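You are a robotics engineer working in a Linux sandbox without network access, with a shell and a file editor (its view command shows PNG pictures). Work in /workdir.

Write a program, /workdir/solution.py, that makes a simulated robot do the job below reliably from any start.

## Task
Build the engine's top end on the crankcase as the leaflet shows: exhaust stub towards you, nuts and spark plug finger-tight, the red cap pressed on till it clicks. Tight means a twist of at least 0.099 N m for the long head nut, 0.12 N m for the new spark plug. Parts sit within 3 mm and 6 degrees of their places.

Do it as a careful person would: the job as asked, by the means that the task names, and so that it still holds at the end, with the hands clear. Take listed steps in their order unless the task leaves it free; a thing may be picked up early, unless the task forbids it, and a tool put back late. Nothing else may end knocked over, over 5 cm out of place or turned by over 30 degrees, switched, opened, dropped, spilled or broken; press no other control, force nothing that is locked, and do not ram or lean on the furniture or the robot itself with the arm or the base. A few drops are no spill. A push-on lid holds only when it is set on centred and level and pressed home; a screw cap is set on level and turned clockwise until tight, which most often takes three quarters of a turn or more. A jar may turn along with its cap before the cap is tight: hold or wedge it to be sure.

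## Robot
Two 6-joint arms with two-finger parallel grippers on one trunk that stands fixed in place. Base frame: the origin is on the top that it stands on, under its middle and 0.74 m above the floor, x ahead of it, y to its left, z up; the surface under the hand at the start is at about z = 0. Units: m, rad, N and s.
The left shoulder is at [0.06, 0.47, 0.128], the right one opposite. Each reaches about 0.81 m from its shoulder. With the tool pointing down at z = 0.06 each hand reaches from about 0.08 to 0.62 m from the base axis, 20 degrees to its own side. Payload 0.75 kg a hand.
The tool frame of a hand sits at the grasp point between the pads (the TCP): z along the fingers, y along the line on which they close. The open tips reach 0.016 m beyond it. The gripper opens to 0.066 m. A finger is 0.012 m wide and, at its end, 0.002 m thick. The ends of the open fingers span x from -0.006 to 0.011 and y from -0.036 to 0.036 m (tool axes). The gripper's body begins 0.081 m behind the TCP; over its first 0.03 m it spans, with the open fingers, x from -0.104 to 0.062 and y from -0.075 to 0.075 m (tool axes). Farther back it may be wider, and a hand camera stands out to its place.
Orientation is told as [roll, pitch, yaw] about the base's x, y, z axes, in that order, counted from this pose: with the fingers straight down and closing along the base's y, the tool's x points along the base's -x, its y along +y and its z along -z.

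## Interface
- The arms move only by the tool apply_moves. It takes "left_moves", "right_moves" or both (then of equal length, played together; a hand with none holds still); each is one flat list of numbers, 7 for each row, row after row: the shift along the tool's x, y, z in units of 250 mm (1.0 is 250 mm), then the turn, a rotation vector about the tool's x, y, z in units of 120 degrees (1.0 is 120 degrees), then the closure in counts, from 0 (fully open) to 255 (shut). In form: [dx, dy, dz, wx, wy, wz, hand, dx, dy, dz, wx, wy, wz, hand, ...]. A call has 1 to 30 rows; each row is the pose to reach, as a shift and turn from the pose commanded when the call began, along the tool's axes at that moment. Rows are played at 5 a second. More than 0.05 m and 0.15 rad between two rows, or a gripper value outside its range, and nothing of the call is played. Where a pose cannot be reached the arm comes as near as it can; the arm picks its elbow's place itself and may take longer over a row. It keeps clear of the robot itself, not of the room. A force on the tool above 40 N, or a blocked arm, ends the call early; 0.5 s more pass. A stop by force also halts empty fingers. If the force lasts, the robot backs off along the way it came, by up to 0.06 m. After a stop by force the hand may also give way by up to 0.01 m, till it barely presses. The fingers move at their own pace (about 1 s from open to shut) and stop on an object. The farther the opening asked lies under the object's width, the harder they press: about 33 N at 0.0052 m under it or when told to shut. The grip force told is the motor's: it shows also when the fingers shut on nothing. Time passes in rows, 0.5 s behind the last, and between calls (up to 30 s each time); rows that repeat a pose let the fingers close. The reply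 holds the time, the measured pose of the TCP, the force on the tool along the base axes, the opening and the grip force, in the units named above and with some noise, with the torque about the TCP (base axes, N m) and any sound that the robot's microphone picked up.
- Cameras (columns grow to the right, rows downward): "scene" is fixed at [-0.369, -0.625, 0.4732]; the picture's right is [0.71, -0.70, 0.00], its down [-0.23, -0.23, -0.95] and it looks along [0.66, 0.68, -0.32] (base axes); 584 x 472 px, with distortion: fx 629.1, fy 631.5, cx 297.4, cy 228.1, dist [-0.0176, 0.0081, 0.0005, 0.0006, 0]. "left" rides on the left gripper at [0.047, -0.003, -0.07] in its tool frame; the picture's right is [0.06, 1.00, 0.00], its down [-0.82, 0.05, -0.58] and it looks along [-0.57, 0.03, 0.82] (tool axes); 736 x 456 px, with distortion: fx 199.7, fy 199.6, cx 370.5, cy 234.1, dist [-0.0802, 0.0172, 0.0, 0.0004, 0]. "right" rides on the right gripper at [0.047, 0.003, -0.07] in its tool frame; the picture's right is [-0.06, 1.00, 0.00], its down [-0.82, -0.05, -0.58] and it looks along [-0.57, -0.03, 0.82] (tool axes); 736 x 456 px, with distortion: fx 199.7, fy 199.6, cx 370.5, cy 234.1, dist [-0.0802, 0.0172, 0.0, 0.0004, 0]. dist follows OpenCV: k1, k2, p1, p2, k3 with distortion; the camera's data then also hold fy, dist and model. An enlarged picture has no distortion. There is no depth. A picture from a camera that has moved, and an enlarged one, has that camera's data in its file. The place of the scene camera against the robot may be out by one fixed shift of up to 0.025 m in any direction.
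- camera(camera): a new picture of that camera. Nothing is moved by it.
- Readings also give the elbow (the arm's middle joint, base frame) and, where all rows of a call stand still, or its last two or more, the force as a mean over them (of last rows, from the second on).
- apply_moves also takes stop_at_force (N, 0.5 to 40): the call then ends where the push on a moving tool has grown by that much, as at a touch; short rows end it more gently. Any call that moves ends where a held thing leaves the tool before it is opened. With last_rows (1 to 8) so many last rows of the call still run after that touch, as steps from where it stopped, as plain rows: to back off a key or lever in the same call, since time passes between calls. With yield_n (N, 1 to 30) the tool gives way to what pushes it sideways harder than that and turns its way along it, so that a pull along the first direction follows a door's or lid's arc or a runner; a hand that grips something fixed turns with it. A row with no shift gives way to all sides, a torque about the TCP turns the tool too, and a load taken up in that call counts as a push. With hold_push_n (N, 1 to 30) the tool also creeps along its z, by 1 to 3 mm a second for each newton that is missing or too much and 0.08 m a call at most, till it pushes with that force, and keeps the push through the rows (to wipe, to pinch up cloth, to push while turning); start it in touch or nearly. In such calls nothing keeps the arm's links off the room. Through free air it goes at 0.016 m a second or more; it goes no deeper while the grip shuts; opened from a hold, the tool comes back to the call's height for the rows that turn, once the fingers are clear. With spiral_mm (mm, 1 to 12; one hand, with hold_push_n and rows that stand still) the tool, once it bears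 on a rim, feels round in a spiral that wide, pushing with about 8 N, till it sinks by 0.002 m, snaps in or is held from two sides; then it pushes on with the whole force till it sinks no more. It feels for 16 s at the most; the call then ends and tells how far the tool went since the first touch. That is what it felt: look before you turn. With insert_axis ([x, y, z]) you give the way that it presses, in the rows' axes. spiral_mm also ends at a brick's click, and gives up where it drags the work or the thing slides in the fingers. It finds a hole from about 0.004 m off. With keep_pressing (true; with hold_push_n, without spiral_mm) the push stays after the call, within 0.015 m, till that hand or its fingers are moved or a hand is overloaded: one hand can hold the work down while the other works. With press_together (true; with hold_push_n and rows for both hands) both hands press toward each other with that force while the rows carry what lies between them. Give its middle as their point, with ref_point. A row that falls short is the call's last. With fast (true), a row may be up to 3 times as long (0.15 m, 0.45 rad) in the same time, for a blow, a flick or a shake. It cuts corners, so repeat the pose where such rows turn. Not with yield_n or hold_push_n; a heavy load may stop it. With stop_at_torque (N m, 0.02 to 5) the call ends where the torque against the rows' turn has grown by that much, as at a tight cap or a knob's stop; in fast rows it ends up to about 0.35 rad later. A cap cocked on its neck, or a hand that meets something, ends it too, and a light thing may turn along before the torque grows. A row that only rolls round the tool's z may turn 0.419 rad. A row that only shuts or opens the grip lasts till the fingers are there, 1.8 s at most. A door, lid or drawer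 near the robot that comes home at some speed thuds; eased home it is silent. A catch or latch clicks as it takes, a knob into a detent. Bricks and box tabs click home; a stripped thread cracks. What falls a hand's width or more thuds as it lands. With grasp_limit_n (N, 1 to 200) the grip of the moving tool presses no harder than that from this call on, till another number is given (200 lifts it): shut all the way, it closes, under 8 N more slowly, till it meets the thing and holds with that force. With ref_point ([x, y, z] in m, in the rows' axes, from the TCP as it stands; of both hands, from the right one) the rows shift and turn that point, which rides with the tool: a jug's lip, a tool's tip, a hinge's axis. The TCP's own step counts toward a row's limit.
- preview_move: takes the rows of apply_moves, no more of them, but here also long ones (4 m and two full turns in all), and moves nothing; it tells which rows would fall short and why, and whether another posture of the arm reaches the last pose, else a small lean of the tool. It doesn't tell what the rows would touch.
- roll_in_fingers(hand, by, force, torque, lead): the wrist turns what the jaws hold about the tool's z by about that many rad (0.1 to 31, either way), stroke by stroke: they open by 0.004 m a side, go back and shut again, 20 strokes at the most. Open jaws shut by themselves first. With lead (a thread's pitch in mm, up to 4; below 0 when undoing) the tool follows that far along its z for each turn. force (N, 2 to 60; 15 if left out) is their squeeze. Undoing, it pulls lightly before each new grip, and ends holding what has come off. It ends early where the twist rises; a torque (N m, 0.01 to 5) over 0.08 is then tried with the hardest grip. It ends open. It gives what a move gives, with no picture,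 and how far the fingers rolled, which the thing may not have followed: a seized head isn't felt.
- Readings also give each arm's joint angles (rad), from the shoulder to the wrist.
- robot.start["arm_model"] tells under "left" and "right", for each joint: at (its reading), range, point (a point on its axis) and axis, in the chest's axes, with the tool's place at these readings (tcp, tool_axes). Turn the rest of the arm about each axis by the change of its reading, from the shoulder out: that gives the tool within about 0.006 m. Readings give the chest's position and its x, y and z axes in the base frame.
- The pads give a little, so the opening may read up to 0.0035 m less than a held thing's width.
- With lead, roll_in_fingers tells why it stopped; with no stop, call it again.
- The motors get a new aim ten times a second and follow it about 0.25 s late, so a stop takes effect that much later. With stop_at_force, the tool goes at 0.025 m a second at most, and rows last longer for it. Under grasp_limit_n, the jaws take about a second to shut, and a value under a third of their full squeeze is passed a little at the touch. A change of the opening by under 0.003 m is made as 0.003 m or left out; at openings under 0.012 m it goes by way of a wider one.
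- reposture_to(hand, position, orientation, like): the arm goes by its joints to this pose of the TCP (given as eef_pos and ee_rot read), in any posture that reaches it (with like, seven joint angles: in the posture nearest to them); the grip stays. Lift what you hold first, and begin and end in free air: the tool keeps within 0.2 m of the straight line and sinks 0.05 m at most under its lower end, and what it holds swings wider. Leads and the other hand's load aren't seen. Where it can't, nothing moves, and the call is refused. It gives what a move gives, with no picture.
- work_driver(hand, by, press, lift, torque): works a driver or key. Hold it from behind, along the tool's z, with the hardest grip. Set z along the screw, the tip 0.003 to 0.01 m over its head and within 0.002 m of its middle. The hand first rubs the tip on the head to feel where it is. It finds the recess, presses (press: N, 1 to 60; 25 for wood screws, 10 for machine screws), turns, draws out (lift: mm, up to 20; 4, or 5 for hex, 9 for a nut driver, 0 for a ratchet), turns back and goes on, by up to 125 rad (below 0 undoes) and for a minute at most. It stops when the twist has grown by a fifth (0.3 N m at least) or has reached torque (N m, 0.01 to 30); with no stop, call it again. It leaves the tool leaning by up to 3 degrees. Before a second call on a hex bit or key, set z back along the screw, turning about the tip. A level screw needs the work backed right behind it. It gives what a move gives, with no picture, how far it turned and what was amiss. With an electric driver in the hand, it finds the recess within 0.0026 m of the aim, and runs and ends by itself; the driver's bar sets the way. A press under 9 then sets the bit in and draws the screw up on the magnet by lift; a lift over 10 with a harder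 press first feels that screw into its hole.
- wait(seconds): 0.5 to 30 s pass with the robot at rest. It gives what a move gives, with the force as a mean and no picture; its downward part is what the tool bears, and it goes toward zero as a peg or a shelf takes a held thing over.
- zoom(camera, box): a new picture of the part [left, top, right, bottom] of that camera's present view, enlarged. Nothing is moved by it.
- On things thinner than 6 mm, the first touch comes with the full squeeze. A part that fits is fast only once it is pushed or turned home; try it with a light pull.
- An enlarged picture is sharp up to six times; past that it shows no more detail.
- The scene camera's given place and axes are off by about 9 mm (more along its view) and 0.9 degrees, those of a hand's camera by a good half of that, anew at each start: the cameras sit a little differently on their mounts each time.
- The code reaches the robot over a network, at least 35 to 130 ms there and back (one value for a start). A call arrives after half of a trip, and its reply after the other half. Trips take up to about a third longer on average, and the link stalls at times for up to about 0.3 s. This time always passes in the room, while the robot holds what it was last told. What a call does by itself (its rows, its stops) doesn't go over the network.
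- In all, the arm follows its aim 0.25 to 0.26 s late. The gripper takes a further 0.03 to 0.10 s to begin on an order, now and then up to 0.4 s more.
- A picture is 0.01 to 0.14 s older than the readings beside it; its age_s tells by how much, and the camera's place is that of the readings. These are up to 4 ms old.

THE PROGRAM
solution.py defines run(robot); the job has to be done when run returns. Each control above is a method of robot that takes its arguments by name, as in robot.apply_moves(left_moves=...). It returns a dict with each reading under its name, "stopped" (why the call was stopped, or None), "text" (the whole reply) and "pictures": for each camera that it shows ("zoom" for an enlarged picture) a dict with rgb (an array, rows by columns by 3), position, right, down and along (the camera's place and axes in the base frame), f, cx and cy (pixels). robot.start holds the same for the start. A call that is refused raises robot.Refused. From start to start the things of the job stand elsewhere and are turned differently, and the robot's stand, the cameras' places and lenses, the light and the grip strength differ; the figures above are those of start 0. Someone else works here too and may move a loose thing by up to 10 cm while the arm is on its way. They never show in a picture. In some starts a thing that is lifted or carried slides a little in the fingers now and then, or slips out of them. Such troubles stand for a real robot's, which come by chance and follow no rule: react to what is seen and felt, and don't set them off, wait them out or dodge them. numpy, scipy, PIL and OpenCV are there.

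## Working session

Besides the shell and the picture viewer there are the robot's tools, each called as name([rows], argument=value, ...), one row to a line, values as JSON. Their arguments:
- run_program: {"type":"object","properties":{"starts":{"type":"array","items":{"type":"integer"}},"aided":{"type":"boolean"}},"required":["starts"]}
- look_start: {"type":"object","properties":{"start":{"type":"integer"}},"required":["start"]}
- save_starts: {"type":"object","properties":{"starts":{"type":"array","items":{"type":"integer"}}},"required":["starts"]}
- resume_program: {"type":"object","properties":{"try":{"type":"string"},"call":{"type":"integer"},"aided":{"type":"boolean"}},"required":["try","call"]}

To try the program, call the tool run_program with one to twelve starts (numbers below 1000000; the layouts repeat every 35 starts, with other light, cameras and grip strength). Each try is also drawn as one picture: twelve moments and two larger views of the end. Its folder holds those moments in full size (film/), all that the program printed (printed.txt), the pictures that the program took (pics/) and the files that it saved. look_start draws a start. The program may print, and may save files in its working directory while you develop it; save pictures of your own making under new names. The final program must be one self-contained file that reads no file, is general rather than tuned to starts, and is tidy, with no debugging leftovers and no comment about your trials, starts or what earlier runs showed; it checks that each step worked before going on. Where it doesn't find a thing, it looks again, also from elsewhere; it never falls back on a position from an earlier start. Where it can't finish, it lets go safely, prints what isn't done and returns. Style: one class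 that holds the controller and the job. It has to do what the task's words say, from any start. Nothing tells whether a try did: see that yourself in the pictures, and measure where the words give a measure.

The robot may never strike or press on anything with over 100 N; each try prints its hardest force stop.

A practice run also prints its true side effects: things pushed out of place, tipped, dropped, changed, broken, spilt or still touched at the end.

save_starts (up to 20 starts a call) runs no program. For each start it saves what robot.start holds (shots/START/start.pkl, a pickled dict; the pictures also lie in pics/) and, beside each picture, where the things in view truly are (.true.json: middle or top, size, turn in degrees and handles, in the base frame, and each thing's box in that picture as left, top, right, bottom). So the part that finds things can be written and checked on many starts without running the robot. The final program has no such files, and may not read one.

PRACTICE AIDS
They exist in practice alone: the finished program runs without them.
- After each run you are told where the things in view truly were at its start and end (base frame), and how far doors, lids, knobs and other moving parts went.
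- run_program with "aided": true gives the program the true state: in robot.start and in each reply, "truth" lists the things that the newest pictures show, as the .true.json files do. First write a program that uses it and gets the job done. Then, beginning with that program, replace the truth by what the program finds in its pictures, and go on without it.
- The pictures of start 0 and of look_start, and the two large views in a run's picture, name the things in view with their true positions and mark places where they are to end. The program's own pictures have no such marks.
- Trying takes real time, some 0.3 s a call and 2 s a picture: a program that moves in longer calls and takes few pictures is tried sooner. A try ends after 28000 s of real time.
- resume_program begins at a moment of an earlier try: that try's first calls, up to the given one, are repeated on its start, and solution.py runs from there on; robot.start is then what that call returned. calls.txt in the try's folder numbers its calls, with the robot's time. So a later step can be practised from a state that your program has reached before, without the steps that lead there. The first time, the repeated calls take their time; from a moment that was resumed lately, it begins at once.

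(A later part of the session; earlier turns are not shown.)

```bash
cd /workdir; cat src/g_move.py; cat full.py dev.py
```

```text
    # ---- keeping clear of things ----

    def reach(self, hand, pose):
        """The joint readings for a pose, or None where the arm cannot take it."""
        q = self.joints_for(hand, pose)
        return q if (q > JOINT_LOW).all() and (q < JOINT_HIGH).all() else None

    def reach_leaning(self, hand, pose, most=0.7, elbow=0.0):
        """The joint readings for a pose, with the tool leaning towards the shoulder till the elbow is bent that far."""
        axis = unit(np.cross(UP, shoulder_of(hand) - pose[:3, 3]))
        for angle in np.arange(0, most, 0.012):
            q = self.reach(hand, frame(pose[:3, 3], turn(axis * angle) @ pose[:3, :3]))
            if q is not None and q[2] >= elbow:
                return q
        return None

    def within_reach(self, hand, pose, point):
        """The pose, leaned a little about a point of its frame where the arm would else be all but straight."""
        pivot = carry(pose, point)
        axis = unit(np.cross(UP, shoulder_of(hand) - pivot))
        for angle in np.arange(0, 0.056, 0.005):
            leaned = frame(pivot, turn(axis * angle)) @ frame(-pivot) @ pose
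            if self.joints_for(hand, leaned)[2] > JOINT_LOW[2] + 0.1:
                break
        return leaned

    def gaps(self, hand, q, opening, load=None, skip=(), floor=0.0):
        """How near the arm and its load (a thing in the tool's frame) come to a floor and to each thing close by."""
        tool = self.true_tool(hand, q)
        _, elbow, wrist = linkage(hand, q + self.arms[hand].errors[:6])
        finger = FINGER_BALLS + [0, opening / 2, 0, 0]
        balls = np.r_[finger, finger * [1, -1, 1, 1], BODY_BALLS]
        if load is not None:
            balls = np.r_[balls, np.pad(carry(load.pose, load.shape.points), ((0, 0), (0, 1)))]
        points = np.r_[carry(tool, balls[:, :3]), np.linspace(wrist, elbow, 7)]
        radii = np.r_[balls[:, 3], np.full(7, 0.045)]
        gaps = [(points[:, 2] - radii).min() - floor]
        for item in self.things:
            if not any(item is other for other in skip):
                near = np.linalg.norm(points - middle_of(item), axis=1) - radii < item.shape.radius + 0.03
                if near.any():
                    gaps.append((distance_to(item, points[near]) - radii[near]).min())
        return np.array(gaps)

    def opening(self, hand):
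        return self.reading[hand + "_opening"]

    def shaft(self, hand, pose, opening, load=None, skip=(), least=0.0, straight=0.01):
        """Joint readings from a pose straight up into free air, or None where the hand comes nearer to something than it may."""
        path = []
        for rise in np.arange(0, 0.25, 8 * MM):
            elbow = min(EASY_ELBOW, path[-1][2] - 0.01) if path and rise > straight else 0.0
            path.append(self.reach_leaning(hand, shifted(pose, rise * UP), elbow=elbow))
            if path[-1] is None or self.gaps(hand, path[-1], opening, skip=skip).min() < least:
                return None
            if self.gaps(hand, path[-1], opening, load, floor=TRAVEL_FLOOR).min() > TRAVEL_GAP + 2 * MM:
                return path
        return None

    def free_air_over(self, hand, pose):
        path = self.shaft(hand, pose, self.opening(hand), self.arms[hand].grip, least=-np.inf)
        if path is None:
            raise Trouble(f"the {hand} arm has no way up from a place")
        return path

    def route(self, hand, start, goal):
        """Corners of a way between two joint readings that keeps clear of everything."""
        def gap(q):
            return self.gaps(hand, q, self.opening(hand), self.arms[hand].grip, floor=TRAVEL_FLOOR).min()

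        room = min(TRAVEL_GAP, gap(start) - 2 * MM, gap(goal) - 2 * MM)

        def clear(a, b, ample):
            count = int(np.abs(b - a) @ [0.6, 0.6, 0.45, 0.25, 0.25, 0.12] / 0.012) + 2
            shares = np.linspace(0, 1, count)[np.argsort(np.arange(count) * 0.618 % 1)]
            return all(gap(a + (b - a) * share) >= min(ample, room + 0.1 * ample * count * min(share, 1 - share)) for share in shares)

        def ways_up(q):
            higher = [self.reach_leaning(hand, shifted(self.true_tool(hand, q), rise * UP), elbow=EASY_ELBOW) for rise in (0.04, 0.1, 0.16)]
            higher = [above for above in higher if above is not None] + [np.array([q[0], -0.35, 1.75, 0, 1.6, q[5]])]
            return [higher[:count] for count in range(len(higher) + 1)] + [higher[-1:]]

        ups, downs = ways_up(start), ways_up(goal)
        ways = [[*ups[a], *downs[b][::-1]] for a, b in sorted(np.ndindex(len(ups), len(downs)), key=sum)]
        detours = np.clip((start + goal) / 2 + self.dice.normal(0, [0.3, 0.25, 0.3, 0.3, 0.3, 1.2], (150, 6)),
                          JOINT_LOW + 0.1, JOINT_HIGH - 0.1)
        detours = [[*ups[k % 2], via, *downs[k % 2][::-1]] for k, via in enumerate(detours)]
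        for ample, choice in ((2, ways), (1, ways), (1, detours), (0.5, ways), (0.5, detours)):
            for way in choice:
                if all(clear(*leg, ample * TRAVEL_GAP) for leg in zip([start, *way], [*way, goal])):
                    return [*way, goal]
        raise Trouble(f"no clear way for the {hand} arm")

    # ---- moving precisely with joints that stick ----

    def aim_for(self, hand, q, heading):
        """Where joints that move by their heading's sign have to be aimed for friction to leave them at q."""
        outreach = np.linalg.norm((linkage(hand, q)[2] - shoulder_of(hand))[:2])
        band = JOINT_BAND + JOINT_BAND_BY_OUTREACH * outreach + self.arms[hand].lag
        return q + band.mean(0) + heading * (band[1] - band[0]) / 2

    def learn_lag(self, hand, goal, heading):
        miss = goal - self.told_joints(hand)
        arm = self.arms[hand]
        arm.lag = np.clip(arm.lag + miss * np.abs(heading) * (0.4 + 0.2 * np.array([-heading, heading])), -0.016, 0.016)

    def follow(self, hand, path, pace=1.0, **options):
        """Takes the joints through a path of readings; tells why they were stopped, or None."""
        last, heading = self.told_joints(hand), np.zeros(6)
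        aims = []
        for q in path:
            moves = np.abs(q - last) > 1.5 * MM
            heading, last = np.where(moves, np.sign(q - last), heading), np.where(moves, q, last)
            aims.append(self.aim_for(hand, q, heading))
        return self.play(hand, self.rows_along(hand, aims, pace), **options)

    def move(self, hand, path):
        """Follows a path to its end. Friction in a stretched arm can read as a push, so such an arm may go on after a stop."""
        for _ in range(4):
            corners = np.array([self.told_joints(hand), *path])
            stopped = self.follow(hand, path)
            if not stopped:
                return
            self.relax(hand)
            self.check_hold(hand)
            if self.told_joints(hand)[2] > EASY_ELBOW + 0.1:
                break
            away = np.linalg.norm(corners - self.told_joints(hand), axis=1)
            path = path[np.argmin(away[:-1] + away[1:] - np.linalg.norm(np.diff(corners, axis=0), axis=1)):]
        raise Trouble(f"the {hand} arm was stopped on its way")

    def travel(self, hand, goal):
        """Takes an arm through free air, with the other one out of its way."""
        self.park(OTHER[hand])
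        self.move(hand, self.route(hand, self.told_joints(hand), goal))

    def park(self, hand):
        if np.linalg.norm(self.tool(hand)[:3, 3] - self.park_pose(hand)[:3, 3]) > 0.05:
            self.move(hand, self.route(hand, self.told_joints(hand), self.reach(hand, self.park_pose(hand))))

    def rise(self, hand):
        within = np.clip(self.told_joints(hand), JOINT_LOW + 0.02, JOINT_HIGH - 0.02)
        self.move(hand, self.free_air_over(hand, self.true_tool(hand, within)))

    def descend(self, hand, pose):
        """Travels to the free air over a pose and comes straight down to it."""
        path = self.free_air_over(hand, pose)
        self.travel(hand, path[-1])
        if len(path) > 1:
            self.move(hand, path[-2::-1])

    def correction(self, hand, pose, point, tolerance):
        """What is amiss with the tool's pose, in tolerances, and the joints' change that mends it with the fewest big joints."""
        q, at = self.told_joints(hand), frame(point)
        now = self.tool(hand) @ at
        miss = step_between(now, pose @ at) / tolerance
        slopes = np.array([step_between(now, self.true_tool(hand, q + d) @ at) / tolerance for d in 1e-4 * np.eye(6)]).T / 1e-4
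        for joints in ([3, 4, 5], [0, 3, 4, 5], [0, 2, 3, 4, 5], [0, 1, 2, 3, 4, 5]):
            change = np.zeros(6)
            part = slopes[:, joints]
            change[joints] = np.linalg.solve(part.T @ part + 400 * np.eye(len(joints)), part.T @ miss)
            if np.linalg.norm(slopes @ change - miss) < 0.8:
                break
        return miss, np.clip(q + change, JOINT_LOW, JOINT_HIGH) - q

    def step_joints(self, hand, change, learn=True):
        heading = np.sign(change) * (np.abs(change) > 1.0 * MM)
        goal = self.told_joints(hand) + change
        self.anchor(hand, self.aim_for(hand, goal, heading))
        if learn:
            self.learn_lag(hand, goal, heading)

    def relax(self, hand):
        """Aims the joints where they stand, so that the tool presses no more."""
        self.step_joints(hand, np.zeros(6))

    def settle(self, hand, pose, point=(0, 0, 0), sideways=0.5 * MM, upwards=1.0 * MM, tilt=0.012, tries=8):
        """Brings the tool to a pose, minding most where a point of its frame lies; tells what is amiss, in tolerances."""
        tolerance = np.array([sideways, sideways, upwards, tilt, tilt, tilt])
        for attempt in range(tries + 1):
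            miss, change = self.correction(hand, pose, point, tolerance)
            if np.linalg.norm(miss) < 1.2 + 0.08 * attempt or attempt == tries:
                self.note("  settled", attempt, (miss * tolerance * 1e3).round(1))
                return np.linalg.norm(miss)
            if np.abs(change).max() > 0.08:
                self.glide(hand, pose)
            else:
                self.step_joints(hand, change)

    def line_to(self, hand, pose):
        """Joint readings that take the tool straight to a pose."""
        now = self.tool(hand)
        step = step_between(now, pose)
        count = int(np.linalg.norm(step[:3]) / (6 * MM)) + 1
        path = [self.reach_leaning(hand, nudged(now, step * (k + 1) / count)) for k in range(count)]
        if any(q is None for q in path):
            raise Trouble(f"a place is out of the {hand} arm's reach")
        return path

    def glide(self, hand, pose):
        self.move(hand, self.line_to(hand, pose))

    def press(self, hand, pose, point, force):
        """Moves the tool to a pose and bears down there with a point of its frame; tells how far above the pose that stays."""
        path = self.line_to(hand, pose)
        heights = [carry(self.true_tool(hand, path[-1] + d), point)[2] for d in 1e-4 * np.eye(7, 6)]
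        give = force * (heights[-1] - np.array(heights[:6])) / 1e-4 / JOINT_STIFFNESS
        self.follow(hand, path + [path[-1] + give * share for share in np.linspace(0, 1, 2 + int(force / 5))[1:]] + [path[-1] + give])
        miss = carry(self.tool(hand), point) - carry(pose, point)
        self.note("  pressed", force, (miss * 1e3).round(1), self.reading[hand + "_ft_force"], self.heard)
        return miss[2]

    def set_opening(self, hand, opening, **options):
        arm = self.arms[hand]
        closure = float(np.clip(255 * (1 - opening / FULL_OPENING), 0, 255))
        if closure != arm.closure:
            arm.closure = closure
            self.order(self.robot.apply_moves, **{hand + "_moves": [0.0] * 6 + [closure]}, **options)

from dev import *
import resource
class Full(Dev):
    LIMIT=12000
    def get_ready(s):
        super().get_ready();s.checkpoint('ready')
    def do_step(s,step):
        s.nstep=getattr(s,'nstep',0)+1;s.step=step
        s.note('TRY',step.kind,'t',s.reading['t'],'real',round(time.time()-s.t0),'cpu',round(time.process_time()))
        s.checkpoint('t%d'%s.nstep)
        if time.time()-s.t0>s.LIMIT: raise RuntimeError('time')
        super().do_step(step)
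def whole(robot):
    b=Full(robot)
    try: b.build()
    except Exception: b.note(traceback.format_exc());print('CRASH')
    b.robot.camera(camera='scene');b.note('END t',b.reading['t'],'real',round(time.time()-b.t0),'cpu',round(time.process_time()),'rss',resource.getrusage(0).ru_maxrss//1024);b.done()
"""dev harness: logs calls/pictures, saves state for resume"""
import os; os.environ.setdefault('OMP_NUM_THREADS','1'); os.environ.setdefault('OPENBLAS_NUM_THREADS','1')
import pickle,time,copy,glob,traceback,numpy as np,cv2
cv2.setNumThreads(1)
from core import *
np.set_printoptions(precision=4,suppress=True,linewidth=200,legacy='1.25')
class Tap:
    def __init__(s,robot,base=0): s.r=robot;s.start=robot.start;s.Refused=robot.Refused;s.calls=[];s.n=base;s.f=open('calls_full.txt','w')
    def __getattr__(s,name):
        fn=getattr(s.r,name)
        def call(**k):
            s.n+=1;r=fn(**k)
            s.calls.append(dict(name=name,n=s.n,args=k,reply={x:y for x,y in r.items() if x!='pictures'}))
            extra=[l for l in r['text'].split('\n') if not l.startswith(('left_','right_','chest','t:','left joints','right joints'))]
            if name not in('camera','zoom'): print(s.n,name,{x:y for x,y in k.items() if not x.endswith('_moves')},r.get('t'),extra,file=s.f,flush=True)
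            return r
        return call
class Dev(EngineBuilder):
    def __init__(s,robot,state=None):
        s.logf=open('log.txt','w');s.t0=time.time();s.npic=0;s.tag='';os.makedirs('p',exist_ok=True)
        tap=Tap(robot)
        if state:
            d=pickle.load(open(state,'rb'));tap.n=d.pop('n');s.__dict__.update(d);s.robot=tap
            if 't' in robot.start: s.reading=robot.start
            if not hasattr(s,'things'):
                s.things=[thing("mast", frame())] + [thing("arm base", frame(shoulder_of(hand) * [1, 1, 0])) for hand in SIDE]
                for a in s.arms.values(): a.grip=None;a.lag=np.zeros((2,6))
            for t in s.things+[x for a in s.arms.values() for x in (a.held,a.grip) if x is not None]:
                if t.kind in SHAPES: t.shape=SHAPES[t.kind]
            s.resumed=True
        else: super().__init__(tap)
    def note(s,*a): print('[%d p%d]'%(s.robot.n,s.npic),*a,file=s.logf,flush=True)
    def picture(s,hand,box=None):
        p=super().picture(hand,box);s.npic+=1;p.id=s.npic;p.tag=s.tag;p.call=s.robot.n;p.tool=s.tool(hand);p.toldtool=s.told_pose(hand)
        m=copy.copy(p);m.rgb=None;pickle.dump(m,open('p/%04d.pkl'%s.npic,'wb'));return p
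    def show(s,p,items):
        os.makedirs('o',exist_ok=True);cv2.imwrite('o/%04d.jpg'%p.id,label(overlay(s,p,items,[o for o in s.near(items[0],p) if not(o.fixed and items[0].kind=='studs')]),'%d %s'%(p.id,items[0].kind))[...,::-1])
    def checkpoint(s,name):
        d={k:v for k,v in s.__dict__.items() if k not in('robot','logf','t0','npic','tag')};d['n']=s.robot.n
        d['reading']={k:v for k,v in s.reading.items() if k!='pictures'}
        pickle.dump(d,open('state_%s.pkl'%name,'wb'));s.note('CHECKPOINT',name,'call',s.robot.n)
    def done(s): pickle.dump(s.robot.calls,open('calls.pkl','wb'));s.note('done')
def pics(run,ids=None):
    """logged pictures of a run, by id"""
    F=sorted([f for f in glob.glob(f'/workdir/runs/{run}/pics/*.png')],key=lambda f:int(f.split('/')[-1].split('_')[0]))
    M=sorted(glob.glob(f'/workdir/runs/{run}/p/*.pkl'));F=[f for f in F if '/000_' not in f and 'scene' not in f];F=F[max(0,len(F)-len(M)):];out={}
    for i,(f,m) in enumerate(zip(F,M),1):
        if ids is None or i in ids:
            p=pickle.load(open(m,'rb'));p.rgb=cv2.imread(f)[...,::-1].copy();p.file=f;out[i]=p
    return out
class Off(EngineBuilder):
    """offline object from a checkpoint"""
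    def __init__(s,run,name):
        s.__dict__.update(pickle.load(open(f'/workdir/runs/{run}/state_{name}.pkl','rb')))
    def note(s,*a): print(*a)
def grid(ims,cols,out,scale=1):
    h=max(i.shape[0] for i in ims);w=max(i.shape[1] for i in ims);M=np.zeros((h*((len(ims)+cols-1)//cols),w*cols,3),'u1')
    for k,i in enumerate(ims): M[k//cols*h:k//cols*h+i.shape[0],k%cols*w:k%cols*w+i.shape[1]]=i if i.ndim==3 else i[...,None]
    if scale!=1: M=cv2.resize(M,None,fx=scale,fy=scale,interpolation=cv2.INTER_AREA if scale<1 else cv2.INTER_CUBIC)
    cv2.imwrite(out,M[...,::-1])
def label(im,t):
    im=im.copy();cv2.putText(im,str(t),(4,18),0,.6,(0,0,0),3);cv2.putText(im,str(t),(4,18),0,.6,(255,255,0),1);return im
def view_pose(b,hand,eye,target,down=0.0):
    """tool pose with the camera at eye, target along tool z (tilted by down)"""
    eye=np.array(eye,float);z=unit(np.array(target)-eye);best=None;q0=b.told_joints(hand)
    for r in np.radians(np.arange(0,360,10)):
        x=unit(np.cross([0.01,1,0.02],z));R=np.c_[x,np.cross(z,x),z]@about_z(r)@about_y(down)
        T=frame(eye-R@b.arms[hand].mount[:3,3],R);q=joints_at(hand,T)
        bad=np.linalg.norm(tool_at(hand,q)[:3,3]-T[:3,3])*1000+100*np.maximum(0,np.maximum(q-JOINT_HIGH,JOINT_LOW-q)).sum()
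        low=min(carry(T,[[-.104,.04,-.09],[-.104,-.04,-.09],[.062,0,-.09],[0,.075,-.09],[0,-.075,-.09],[0,0,.016]])[:,2])
        c=bad+.05*abs(q[5])+50*max(0,.05-low)
        if best is None or c<best[0]: best=(c,T)
    return best
def ray(p,uv):
    d=np.array([(uv[0]-p.cx)/p.fx,(uv[1]-p.cy)/p.fy,1.])
    if p.dist is not None: d[:2]=cv2.undistortPoints(np.array([[uv]],float),np.array([[p.fx,0,p.cx],[0,p.fy,p.cy],[0,0,1]]),np.array(p.dist,float))[0,0]
    return p.pose[:3,3],unit(p.pose[:3,:3]@d)
def tri(obs):
    A=0;B=0;R=[ray(p,uv) for p,uv in obs]
    for o,d in R: M=np.eye(3)-np.outer(d,d);A=A+M;B=B+M@o
    X=np.linalg.solve(A,B);return X,np.array([1e3*np.linalg.norm(np.cross(X-o,d)) for o,d in R]).round(2)
def rect(p,T,half,ppm=6,step=10):
    """picture warped on the xy plane of T; half in mm (x right, y up), grid every step mm"""
    hx,hy=(half,half) if np.isscalar(half) else half
    x,y=np.meshgrid(np.arange(-hx*ppm,hx*ppm+1)/ppm,np.arange(hy*ppm,-hy*ppm-1,-1)/ppm)
    im=sample(p.rgb,project(p,carry(T,np.stack([x,y,0*x],-1)*MM)));o=im.copy()
    for v in range(-(hx//step)*step,hx+1,step): cv2.line(o,(int((v+hx)*ppm),0),(int((v+hx)*ppm),9999),(0,255,255) if v else (255,0,255),1);cv2.putText(im,str(v),(int((v+hx)*ppm)+1,10),0,.35,(255,255,0),1)
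    for v in range(-(hy//step)*step,hy+1,step): cv2.line(o,(0,int((hy-v)*ppm)),(9999,int((hy-v)*ppm)),(0,255,255) if v else (255,0,255),1);cv2.putText(im,str(v),(0,int((hy-v)*ppm)-1),0,.35,(255,255,0),1)
    return cv2.addWeighted(im,.65,o,.35,0)
def surveyed(run):
    b=Off(run,'calib');S=list(pics(run,range(1,31)).values())
    for p,T in zip(S,pickle.load(open(f'/workdir/runs/{run}/poses.pkl','rb'))):
        p.pose=T;p.fingers=fingers_of(b.true_tool(p.hand,p.joints),.066)
    return b,S
def overlay(b,p,items,others=(),zoom=1,crop=None):
    im=cv2.resize(p.rgb,None,fx=zoom,fy=zoom,interpolation=cv2.INTER_CUBIC);U=[]
    for it in items:
        uv=(project(p,b.visible_edges(it,p,[o for o in others if o is not it],.001)[0])+.5)*zoom-.5;U.append(uv)
        for u in uv: cv2.circle(im,tuple((u*16).round().astype(int)),22,(255,0,255),-1,cv2.LINE_AA,4)
    U=np.concatenate(U)
    if crop and len(U):
        c=(U.min(0)+U.max(0))/2;h=max(np.ptp(U,axis=0).max()*.65,20);k=crop/2/h
        im=cv2.warpAffine(im,np.array([[k,0,crop/2-k*c[0]],[0,k,crop/2-k*c[1]]]),(crop,crop),flags=cv2.INTER_LINEAR)
    return im

def sheet(run,ids,cols=3,scale=.6,out='/workdir/v/a.png'):
    P=pics(run,ids);ims=[]
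    for i in ids:
        f=f'/workdir/runs/{run}/o/%04d.jpg'%i
        if os.path.exists(f): ims.append(cv2.imread(f)[...,::-1])
        elif i in P: ims.append(label(P[i].rgb,i))
    grid(ims,cols,out,scale)
def inspected(s):
    run=f'021_start{s}';b=Off(run,'calib');P=list(pics(run,range(31,60)).values());T,b.arms,b.things=pickle.load(open(f'/workdir/v/adj{s}.pkl','rb'))
    for p,t in zip(P,T): p.pose=t;p.fingers=fingers_of(b.true_tool(p.hand,p.joints),.066)
    for t in b.things: t.shape=SHAPES[t.kind]
    b.engine=b.things[-1];return b,P
```

```bash
cd /workdir; cat src/h_hand.py
```

```text
    # ---- choosing grasps ----

    @staticmethod
    def grasp_at(place, azimuth, tilt, depth, width, cost=0.0, ahead=3, spin=0.0):
        """The tool's pose in a thing's frame that has the place between the pads, so many millimetres beyond the TCP."""
        pose = frame(np.array(place) * MM, about_z(azimuth) @ about_y(np.radians(tilt)) @ POINT_DOWN @ about_z(spin))
        return Record(pose=pose @ frame([-ahead * MM, 0, -depth * MM]), width=width * MM, opening=(width + 11) * MM, cost=cost)

    def grasps_for(self, item, tilts):
        quarters = np.arange(4) * np.pi / 2
        if item.kind in ("base gasket", "head gasket", "barrel"):
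            radius, height, depths, width = (30, 62, [8], 21.5) if item.kind == "barrel" else (29.5, 1, [13, 15.5], 17)
            return [self.grasp_at([radius * np.cos(a), radius * np.sin(a), height], a + b, tilt, depth, width, abs(tilt) / 30 + depth - depths[0])
                    for a in quarters for b in quarters[1::2] for tilt in tilts for depth in depths]
        if item.kind == "head":
            return [self.grasp_at([0, 0, 25], a, tilt, 10, 31, abs(tilt) / 30) for a in quarters[::2] for tilt in tilts]
        station, depth, width = RODS[item.kind]
        if is_upright(item) and item.kind in HEXAGONS:
            station, depth, width = HEXAGONS[item.kind]
            return [self.grasp_at([0, 0, station], a, tilt, depth, width, abs(tilt) / 30, 0) for a in BEARINGS[::4] for tilt in tilts]
        if is_upright(item):
            return [self.grasp_at([0, 0, station], a, tilt, depth + less, width, abs(tilt) / 30 + 2 * less)
                    for a in BEARINGS for tilt in tilts for less in (0, 1.6)[:1 + (item.kind == "washer")]]
        top = np.arctan2(item.pose[2, 1], item.pose[2, 0])
        holds = [(station, width + 2 * (item.kind == "nut"), 0)] + [(55, 11, 2), (18, 18.6, 1)] * (item.kind == "plug" and 90 in tilts)
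        grasps = [self.grasp_at([0, 0, station], top + roll + np.pi * (tilt < 0), tilt, depth + less, width, cost + 4 * abs(roll) + less / 3)
                  for station, width, cost in holds for roll in (0, -0.25, 0.25) for less in (0, 2) for tilt in tilts if abs(tilt) > 30]
        if 90 in tilts and item.kind != "plug":
            length = 2 * item.shape.middle[2] / MM
            grasps += [self.grasp_at([0, 0, length / 2], top + roll, 90, depth + less, length, 1 + abs(roll) + less / 3, spin=spin)
                       for roll in (0, -0.25, 0.25, -0.5, 0.5, -0.75, 0.75) for less in (0, 2) for spin in quarters[1::2]]
        return grasps

    def strain(self, hand, pose, opening, skip, rise=0.0):
        """How awkward a pose is for an arm that has to come down to it upright; infinite where it cannot."""
        q = self.reach(hand, pose) if pose[2, 2] < -0.5 else None
        above = None if q is None else self.reach_leaning(hand, shifted(pose, rise * UP), 0.04)
        if above is None:
            return np.inf
        gaps = self.gaps(hand, q, opening, skip=skip)
        if gaps.min() < 0.3 * MM:
            return np.inf
        ends = np.minimum(above - JOINT_LOW, JOINT_HIGH - above)
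        failures = sum(other == hand and np.abs(q - joints).max() < 0.3 for other, joints in self.failed)
        return np.exp(-gaps / (4 * MM)).sum() * 3 + np.exp(-ends / [0.1, 0.1, 0.2, 0.3, 0.08, 0.2]) @ [2, 2, 6, 2, 2, 2] + 4 * failures

    def handiness(self, item, tilts):
        """The least strain with which an arm gets hold of a thing."""
        options = [(grasp.cost + self.strain(hand, item.pose @ grasp.pose, grasp.opening, [item]), hand, grasp)
                   for hand in SIDE for grasp in self.grasps_for(item, tilts)]
        return next((cost for cost, hand, grasp in sorted(options, key=lambda option: option[0])
                     if cost < np.inf and self.shaft(hand, item.pose @ grasp.pose, grasp.opening, skip=[item])), np.inf)

    def attempt(self, hand, pose):
        """Notes the posture that is tried next, so that another is chosen where it fails."""
        self.trying = [(hand, self.joints_for(hand, pose))]

    def plan(self, item, goals, tilts, rise=0.0):
        """The best arm, grasp and goal for carrying a thing to one of the goals in one go, or None."""
        known, options, poses = {}, [], [item.pose]
        if item.kind in ("dowel", "nut") and not is_upright(item):
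            poses.append(item.pose @ frame(item.shape.middle * 2, about_y(np.pi)))

        def strain(hand, pose, opening, rise):
            key = (hand, rise, (pose.round(4) + 0.0).tobytes())
            if key not in known:
                known[key] = self.strain(hand, pose, opening, [item], rise)
            return known[key]

        for hand in SIDE:
            for pose in poses:
                for grasp in self.grasps_for(thing(item.kind, pose), tilts):
                    cost = grasp.cost + strain(hand, pose @ grasp.pose, grasp.opening, 0.0)
                    if cost < np.inf:
                        options.append(Record(cost=cost, hand=hand, grasp=grasp, start=pose, goal=None))
        best = None
        for option in sorted(options, key=lambda option: option.cost):
            if best is not None and option.cost > best.cost - 0.5:
                break
            costs = [strain(option.hand, goal @ option.grasp.pose, option.grasp.opening, rise) for goal in goals]
            option.cost, option.goal = option.cost + min(costs), goals[np.argmin(costs)]
            if option.cost < (np.inf if best is None else best.cost) and all(
                    self.shaft(option.hand, pose @ option.grasp.pose, option.grasp.opening, skip=[item]) for pose in (option.start, option.goal)):
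                best = option
        if best:
            self.note("plan", item.kind, best.hand, round(best.cost, 2), len(known),
                      self.reach(best.hand, best.start @ best.grasp.pose).round(2), self.reach(best.hand, best.goal @ best.grasp.pose).round(2))
        return best

    # ---- looking from the hand ----

    def show(self, picture, items):
        pass

    def near(self, item, picture):
        """The other things that may hide a part of this one in a picture."""
        eye, middle = picture.pose[:3, 3], middle_of(item)
        others = []
        loads = [self.in_hand(hand) for hand, arm in self.arms.items() if arm.held is not None and arm.held is not item]
        for other in self.things + loads:
            share = np.clip((middle_of(other) - eye) @ (middle - eye) / np.sum((middle - eye) ** 2), 0, 1)
            if other is not item and np.linalg.norm(eye + share * (middle - eye) - middle_of(other)) < other.shape.radius + item.shape.radius:
                others.append(other)
        return others

    def look_at(self, hand, item, play, reach, drops=(0,)):
        """Fits a thing to a close-up from where the hand is, trying it lower by each drop; tells whether it shows there."""
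        picture = self.close_up(hand, carry(item.pose, item.shape.points), reach + 1 * MM)
        before, others, fits = item.pose, self.near(item, picture), []
        for drop in drops:
            item.pose = shifted(before, -drop * MM * UP)
            fits.append((self.fit(item, [picture], play, reach, others) - 0.008 * abs(drop), item.pose))
        item.support, item.pose = max(fits, key=lambda fit: fit[0])
        self.note("look", item.kind, [round(fit[0], 2) for fit in fits], (step_between(before @ frame(item.shape.middle), item.pose @ frame(item.shape.middle)) * 1e3).round(1))
        self.show(picture, [item])
        if item.support < 0.2:
            item.pose = before
        return item.support >= 0.2

    def in_hand(self, hand):
        """The held thing, put where the hand has it."""
        arm = self.arms[hand]
        arm.held.pose = self.tool(hand) @ arm.grip.pose
        return arm.held

    def holds(self, hand):
        return self.arms[hand].held is not None and self.opening(hand) > 0.55 * self.arms[hand].width

    def check_hold(self, hand):
        if self.arms[hand].held is not None and not self.holds(hand):
            raise Trouble(f"the {self.arms[hand].held.kind} slipped out of the fingers")

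    def look_in_hand(self, hand):
        """Checks that the thing is still held, and sees how."""
        arm = self.arms[hand]
        self.check_hold(hand)
        item = self.in_hand(hand)
        self.look_at(hand, item, freedom([1.5, 0.7, 1], [1.5, 4, 1.5], self.tool(hand)[:3, :3]), 3 * MM, (0, -3, 3, 6))
        arm.grip.pose = inverse(self.tool(hand)) @ item.pose

    def top_end(self):
        """The studs and the parts on them as one thing, with the edges that can be relied on."""
        solids, edges = [], []
        for item in [thing("studs", self.engine.pose)] + [item for item in self.things if item.fixed and item.kind in FITTINGS]:
            pose = inverse(self.engine.pose) @ item.pose
            if carry(pose, item.shape.points)[:, 2].max() > 0.135:
                solids += [carry(pose, solid) / MM for solid in item.shape.solids]
                if item.kind in ("studs", "head"):
                    own = item.shape.edges
                    edges.append(np.c_[carry(pose, own[:, :3]) / MM, own[:, 3:6] @ pose[:3, :3].T, own[:, 6] / MM])
        return thing("studs", self.engine.pose, shape(solids, edges))

    def sight_engine(self, hand, guess):
        """Where the engine stands as this arm sees it from where it is."""
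        top = self.top_end()
        top.pose = guess
        picture = self.close_up(hand, carry(top.pose, top.shape.edges[:, :3]), 4 * MM)
        load = [self.in_hand(hand)] if self.arms[hand].held is not None else []
        support = self.fit(top, [picture], freedom([2, 2, 1], [0.2, 0.2, 0.7]), 4 * MM, load)
        self.note("studs", round(support, 2), (step_between(guess @ frame([0, 0, .17]), top.pose @ frame([0, 0, .17])) * 1e3).round(1))
        self.show(picture, [top])
        return top.pose if support > 0.2 else guess

    # ---- taking up and setting down ----

    def pick(self, item, option):
        hand, grasp, arm = option.hand, option.grasp, self.arms[option.hand]
        item.pose = option.start
        way = item.pose[:3, 2] if item.kind in LARGE else UP

        def just_clear():
            pose = item.pose @ grasp.pose
            return shifted(pose, way * (((carry(item.pose, item.shape.points) - carry(pose, [0, 0, 16 * MM])) @ way).max() + 6 * MM))

        self.attempt(hand, item.pose @ grasp.pose)
        self.set_opening(hand, grasp.opening)
        self.travel(hand, self.free_air_over(hand, just_clear())[-1])
        if not self.look_at(hand, item, self.play_of(item, 3), 7 * MM):
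            raise Trouble(f"the {item.kind} is no longer where it was")
        self.glide(hand, just_clear())
        if not self.look_at(hand, item, self.play_of(item, 1.5), 4 * MM):
            raise Trouble(f"the {item.kind} is no longer where it was")
        self.settle(hand, just_clear(), sideways=1.2 * MM, upwards=2.5 * MM, tilt=0.02, tries=3)
        self.glide(hand, shifted(item.pose @ grasp.pose, 1 * MM * way))
        self.settle(hand, item.pose @ grasp.pose, [0, 0, 10 * MM], sideways=0.7 * MM, upwards=0.7 * MM)
        if (item.pose @ grasp.pose @ [0, 0, 16 * MM, 1])[2] > carry(item.pose, item.shape.points)[:, 2].max() - 2.6 * MM:
            self.press(hand, shifted(item.pose @ grasp.pose, -2 * MM * UP), [0, 0, 16 * MM], 3)
        self.look_at(hand, item, self.play_of(item, 1), 2 * MM)
        grip = inverse(self.tool(hand)) @ item.pose
        self.set_opening(hand, 0)
        self.note("closed", self.opening(hand), (step_between(inverse(grasp.pose), grip) * 1e3).round(1))
        if not 0.68 * grasp.width < self.opening(hand) < grasp.width + 3 * MM:
            self.set_opening(hand, grasp.opening)
            raise Trouble(f"the fingers missed the {item.kind}")
        across = grip[:3, :3] @ grasp.pose[:3, 1]
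        grip = frame(axes=turn(np.cross(across, [0, 1, 0]) * [1, 0, 1])) @ grip
        grip[1, 3] -= (grip @ grasp.pose)[1, 3]
        self.forget(item)
        for other in self.things:
            other.fixed |= other.kind == "holder" and np.linalg.norm(middle_of(other) - middle_of(item)) < 0.02
        arm.held, arm.grip, arm.width = item, thing(item.kind, grip), grasp.width
        arm.origin = None if is_askew(item) else item.pose
        if self.fallen is not None and self.fallen.kind == item.kind:
            self.fallen = None
        self.rise(hand)

    def let_go(self, hand):
        arm = self.arms[hand]
        self.relax(hand)
        item = self.in_hand(hand)
        self.set_opening(hand, arm.width + 9 * MM)
        self.things.append(item)
        arm.held = arm.grip = None
        return item

    def set_down(self, hand, goal):
        arm = self.arms[hand]
        self.attempt(hand, goal @ inverse(arm.grip.pose))
        self.travel(hand, self.free_air_over(hand, goal @ inverse(arm.grip.pose))[-1])
        self.look_in_hand(hand)
        pose, foot = goal @ inverse(arm.grip.pose), arm.grip.pose[:3, 3]
        self.glide(hand, shifted(pose, 6 * MM * UP))
        self.settle(hand, shifted(pose, 4 * MM * UP), foot, sideways=3 * MM, upwards=1.5 * MM, tries=3)
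        self.press(hand, shifted(pose, (self.tool(hand) - pose)[:3, 3] * [1, 1, 0]), foot, 1.5)
        item = self.let_go(hand)
        item.pose, item.merit = frame([*item.pose[:2, 3], goal[2, 3]], goal[:3, :3]), 2.0
        self.rise(hand)

    def put_back(self, hand):
        """Sets a held thing down where it was taken from or, if it lay askew there, level on a free spot."""
        arm = self.arms[hand]
        goals = [arm.origin] if arm.origin is not None else [frame([*spot, 0], about_z(yaw))
                                                             for spot in self.free_spots(arm.held) for yaw in BEARINGS[::2]]
        self.set_down(hand, min(goals, key=lambda goal: self.strain(hand, shifted(goal, 8 * MM * UP) @ inverse(arm.grip.pose), arm.width, [])))

    def free_spots(self, item):
        """Places on the bench with room for a thing, the roomy ones between the arms first."""
        spots = np.array([(x, y, 0.005) for x in np.arange(0.08, 0.45, 0.02) for y in np.arange(-0.3, 0.36, 0.02)])
        room = np.min([distance_to(other, spots) for other in self.things if other is not item], 0) - item.shape.radius
        merit = np.where(room > min(0.018, room.max() - 0.012), 3 * np.minimum(room, 0.06) - 0.5 * np.abs(spots[:, 1]), -np.inf)
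        chosen = []
        while len(chosen) < 12 and merit.max() > -np.inf:
            chosen.append(spots[merit.argmax(), :2])
            merit[np.linalg.norm(spots[:, :2] - chosen[-1], axis=1) < 0.06] = -np.inf
        return chosen

    def relay(self, item, goals, tilts, rise):
        """The best way to set a thing down where an arm can take it on to the goals: upright, or else lying where it can be stood up."""
        spots, options = self.free_spots(item), []
        for spot in spots:
            first = self.plan(item, turned_about(frame([*spot, 0], goals[0][:3, :3]), 24 if item.kind in RODS else len(goals)), SLANTS)
            self.forget(item)
            second = first and self.plan(thing(item.kind, first.goal), goals, tilts, rise)
            self.things.append(item)
            if second:
                first.cost += second.cost
                options.append(first)
            if len(options) >= 3 and min(option.cost for option in options) < 3 + len(options):
                break
        return min(options, key=lambda option: option.cost, default=None)

    def shift(self, item):
        """The best way to move a small thing, upright or lying as it is, to where it is easy to take, or None."""
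        lying, options = not is_upright(item), []
        roll = lying * np.arctan2(item.pose[2, 1], -item.pose[2, 0])
        for spot in self.free_spots(item):
            if np.linalg.norm(spot - self.engine.pose[:2, 3]) > 0.19 and sum(map(bool, options)) < 3:
                self.forget(item)
                laid = [self.resting(item.kind, spot, yaw, lying, roll) for yaw in BEARINGS[::2]]
                goals = [other.pose for other in laid if not lying or self.handiness(other, (-45, 45)) < 4.5]
                self.things.append(item)
                options.append(goals and self.plan(item, goals, SLANTS_LYING if lying else SLANTS))
        return min(filter(None, options), key=lambda option: option.cost, default=None)

    def fetch(self, kind, goals, tilts, rise):
        """Takes up a thing of a kind so that it can be brought to one of the goals; tells the hand and the goal."""
        for attempt in range(4):
            item = self.locate(kind)
            self.doubts.append(middle_of(item))
            direct = self.plan(item, goals, tilts, rise)
            relay = None if direct and (direct.cost < 7 + 5 * ("gasket" in kind) or attempt) else self.relay(item, goals, tilts, rise)
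            if direct and (relay is None or direct.cost < relay.cost + 2):
                self.pick(item, direct)
                self.doubts.pop()
                return direct.hand, direct.goal
            if kind in RODS and (relay is None or relay.cost > 12 and not attempt):
                shift = self.shift(item)
                relay = shift if shift and (relay is None or shift.cost + 5 < relay.cost) else relay
            if relay is None:
                raise Trouble(f"no arm gets at the {kind}")
            self.pick(item, relay)
            self.doubts.pop()
            self.set_down(relay.hand, relay.goal)
        raise Trouble(f"the {kind} could not be brought within reach")

    def shut_in(self, item):
        """Whether the barrel and the head, once on the engine, would make a small thing much harder to get at."""
        tilts, before = SLANTS if is_upright(item) else SLANTS_LYING, self.things
        self.things = before + [thing(kind, self.engine.pose @ frame(np.array(seat) * MM)) for kind, seat, _ in STEPS if kind in ("barrel", "head")]
        later = self.handiness(item, tilts)
        self.things = before
        self.note("  shut in?", item.kind, round(later, 1), later > 6 and round(self.handiness(item, tilts), 1))
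        return later > 6 and later > self.handiness(item, tilts) + 1.5

    def clear_corners(self):
        """Moves aside the small things that the engine would shut in as it grows."""
        for item in self.things[:]:
            near = np.linalg.norm((middle_of(item) - self.engine.pose[:3, 3])[:2]) < 0.18
            if item.kind in RODS and not item.fixed and near and self.trust(item) > item.merit - 0.6 and self.shut_in(item):
                item = self.examine(item)
                option = item and self.shift(item)
                if option:
                    self.doubts.append(middle_of(item))
                    self.pick(item, option)
                    self.set_down(option.hand, option.goal)
```

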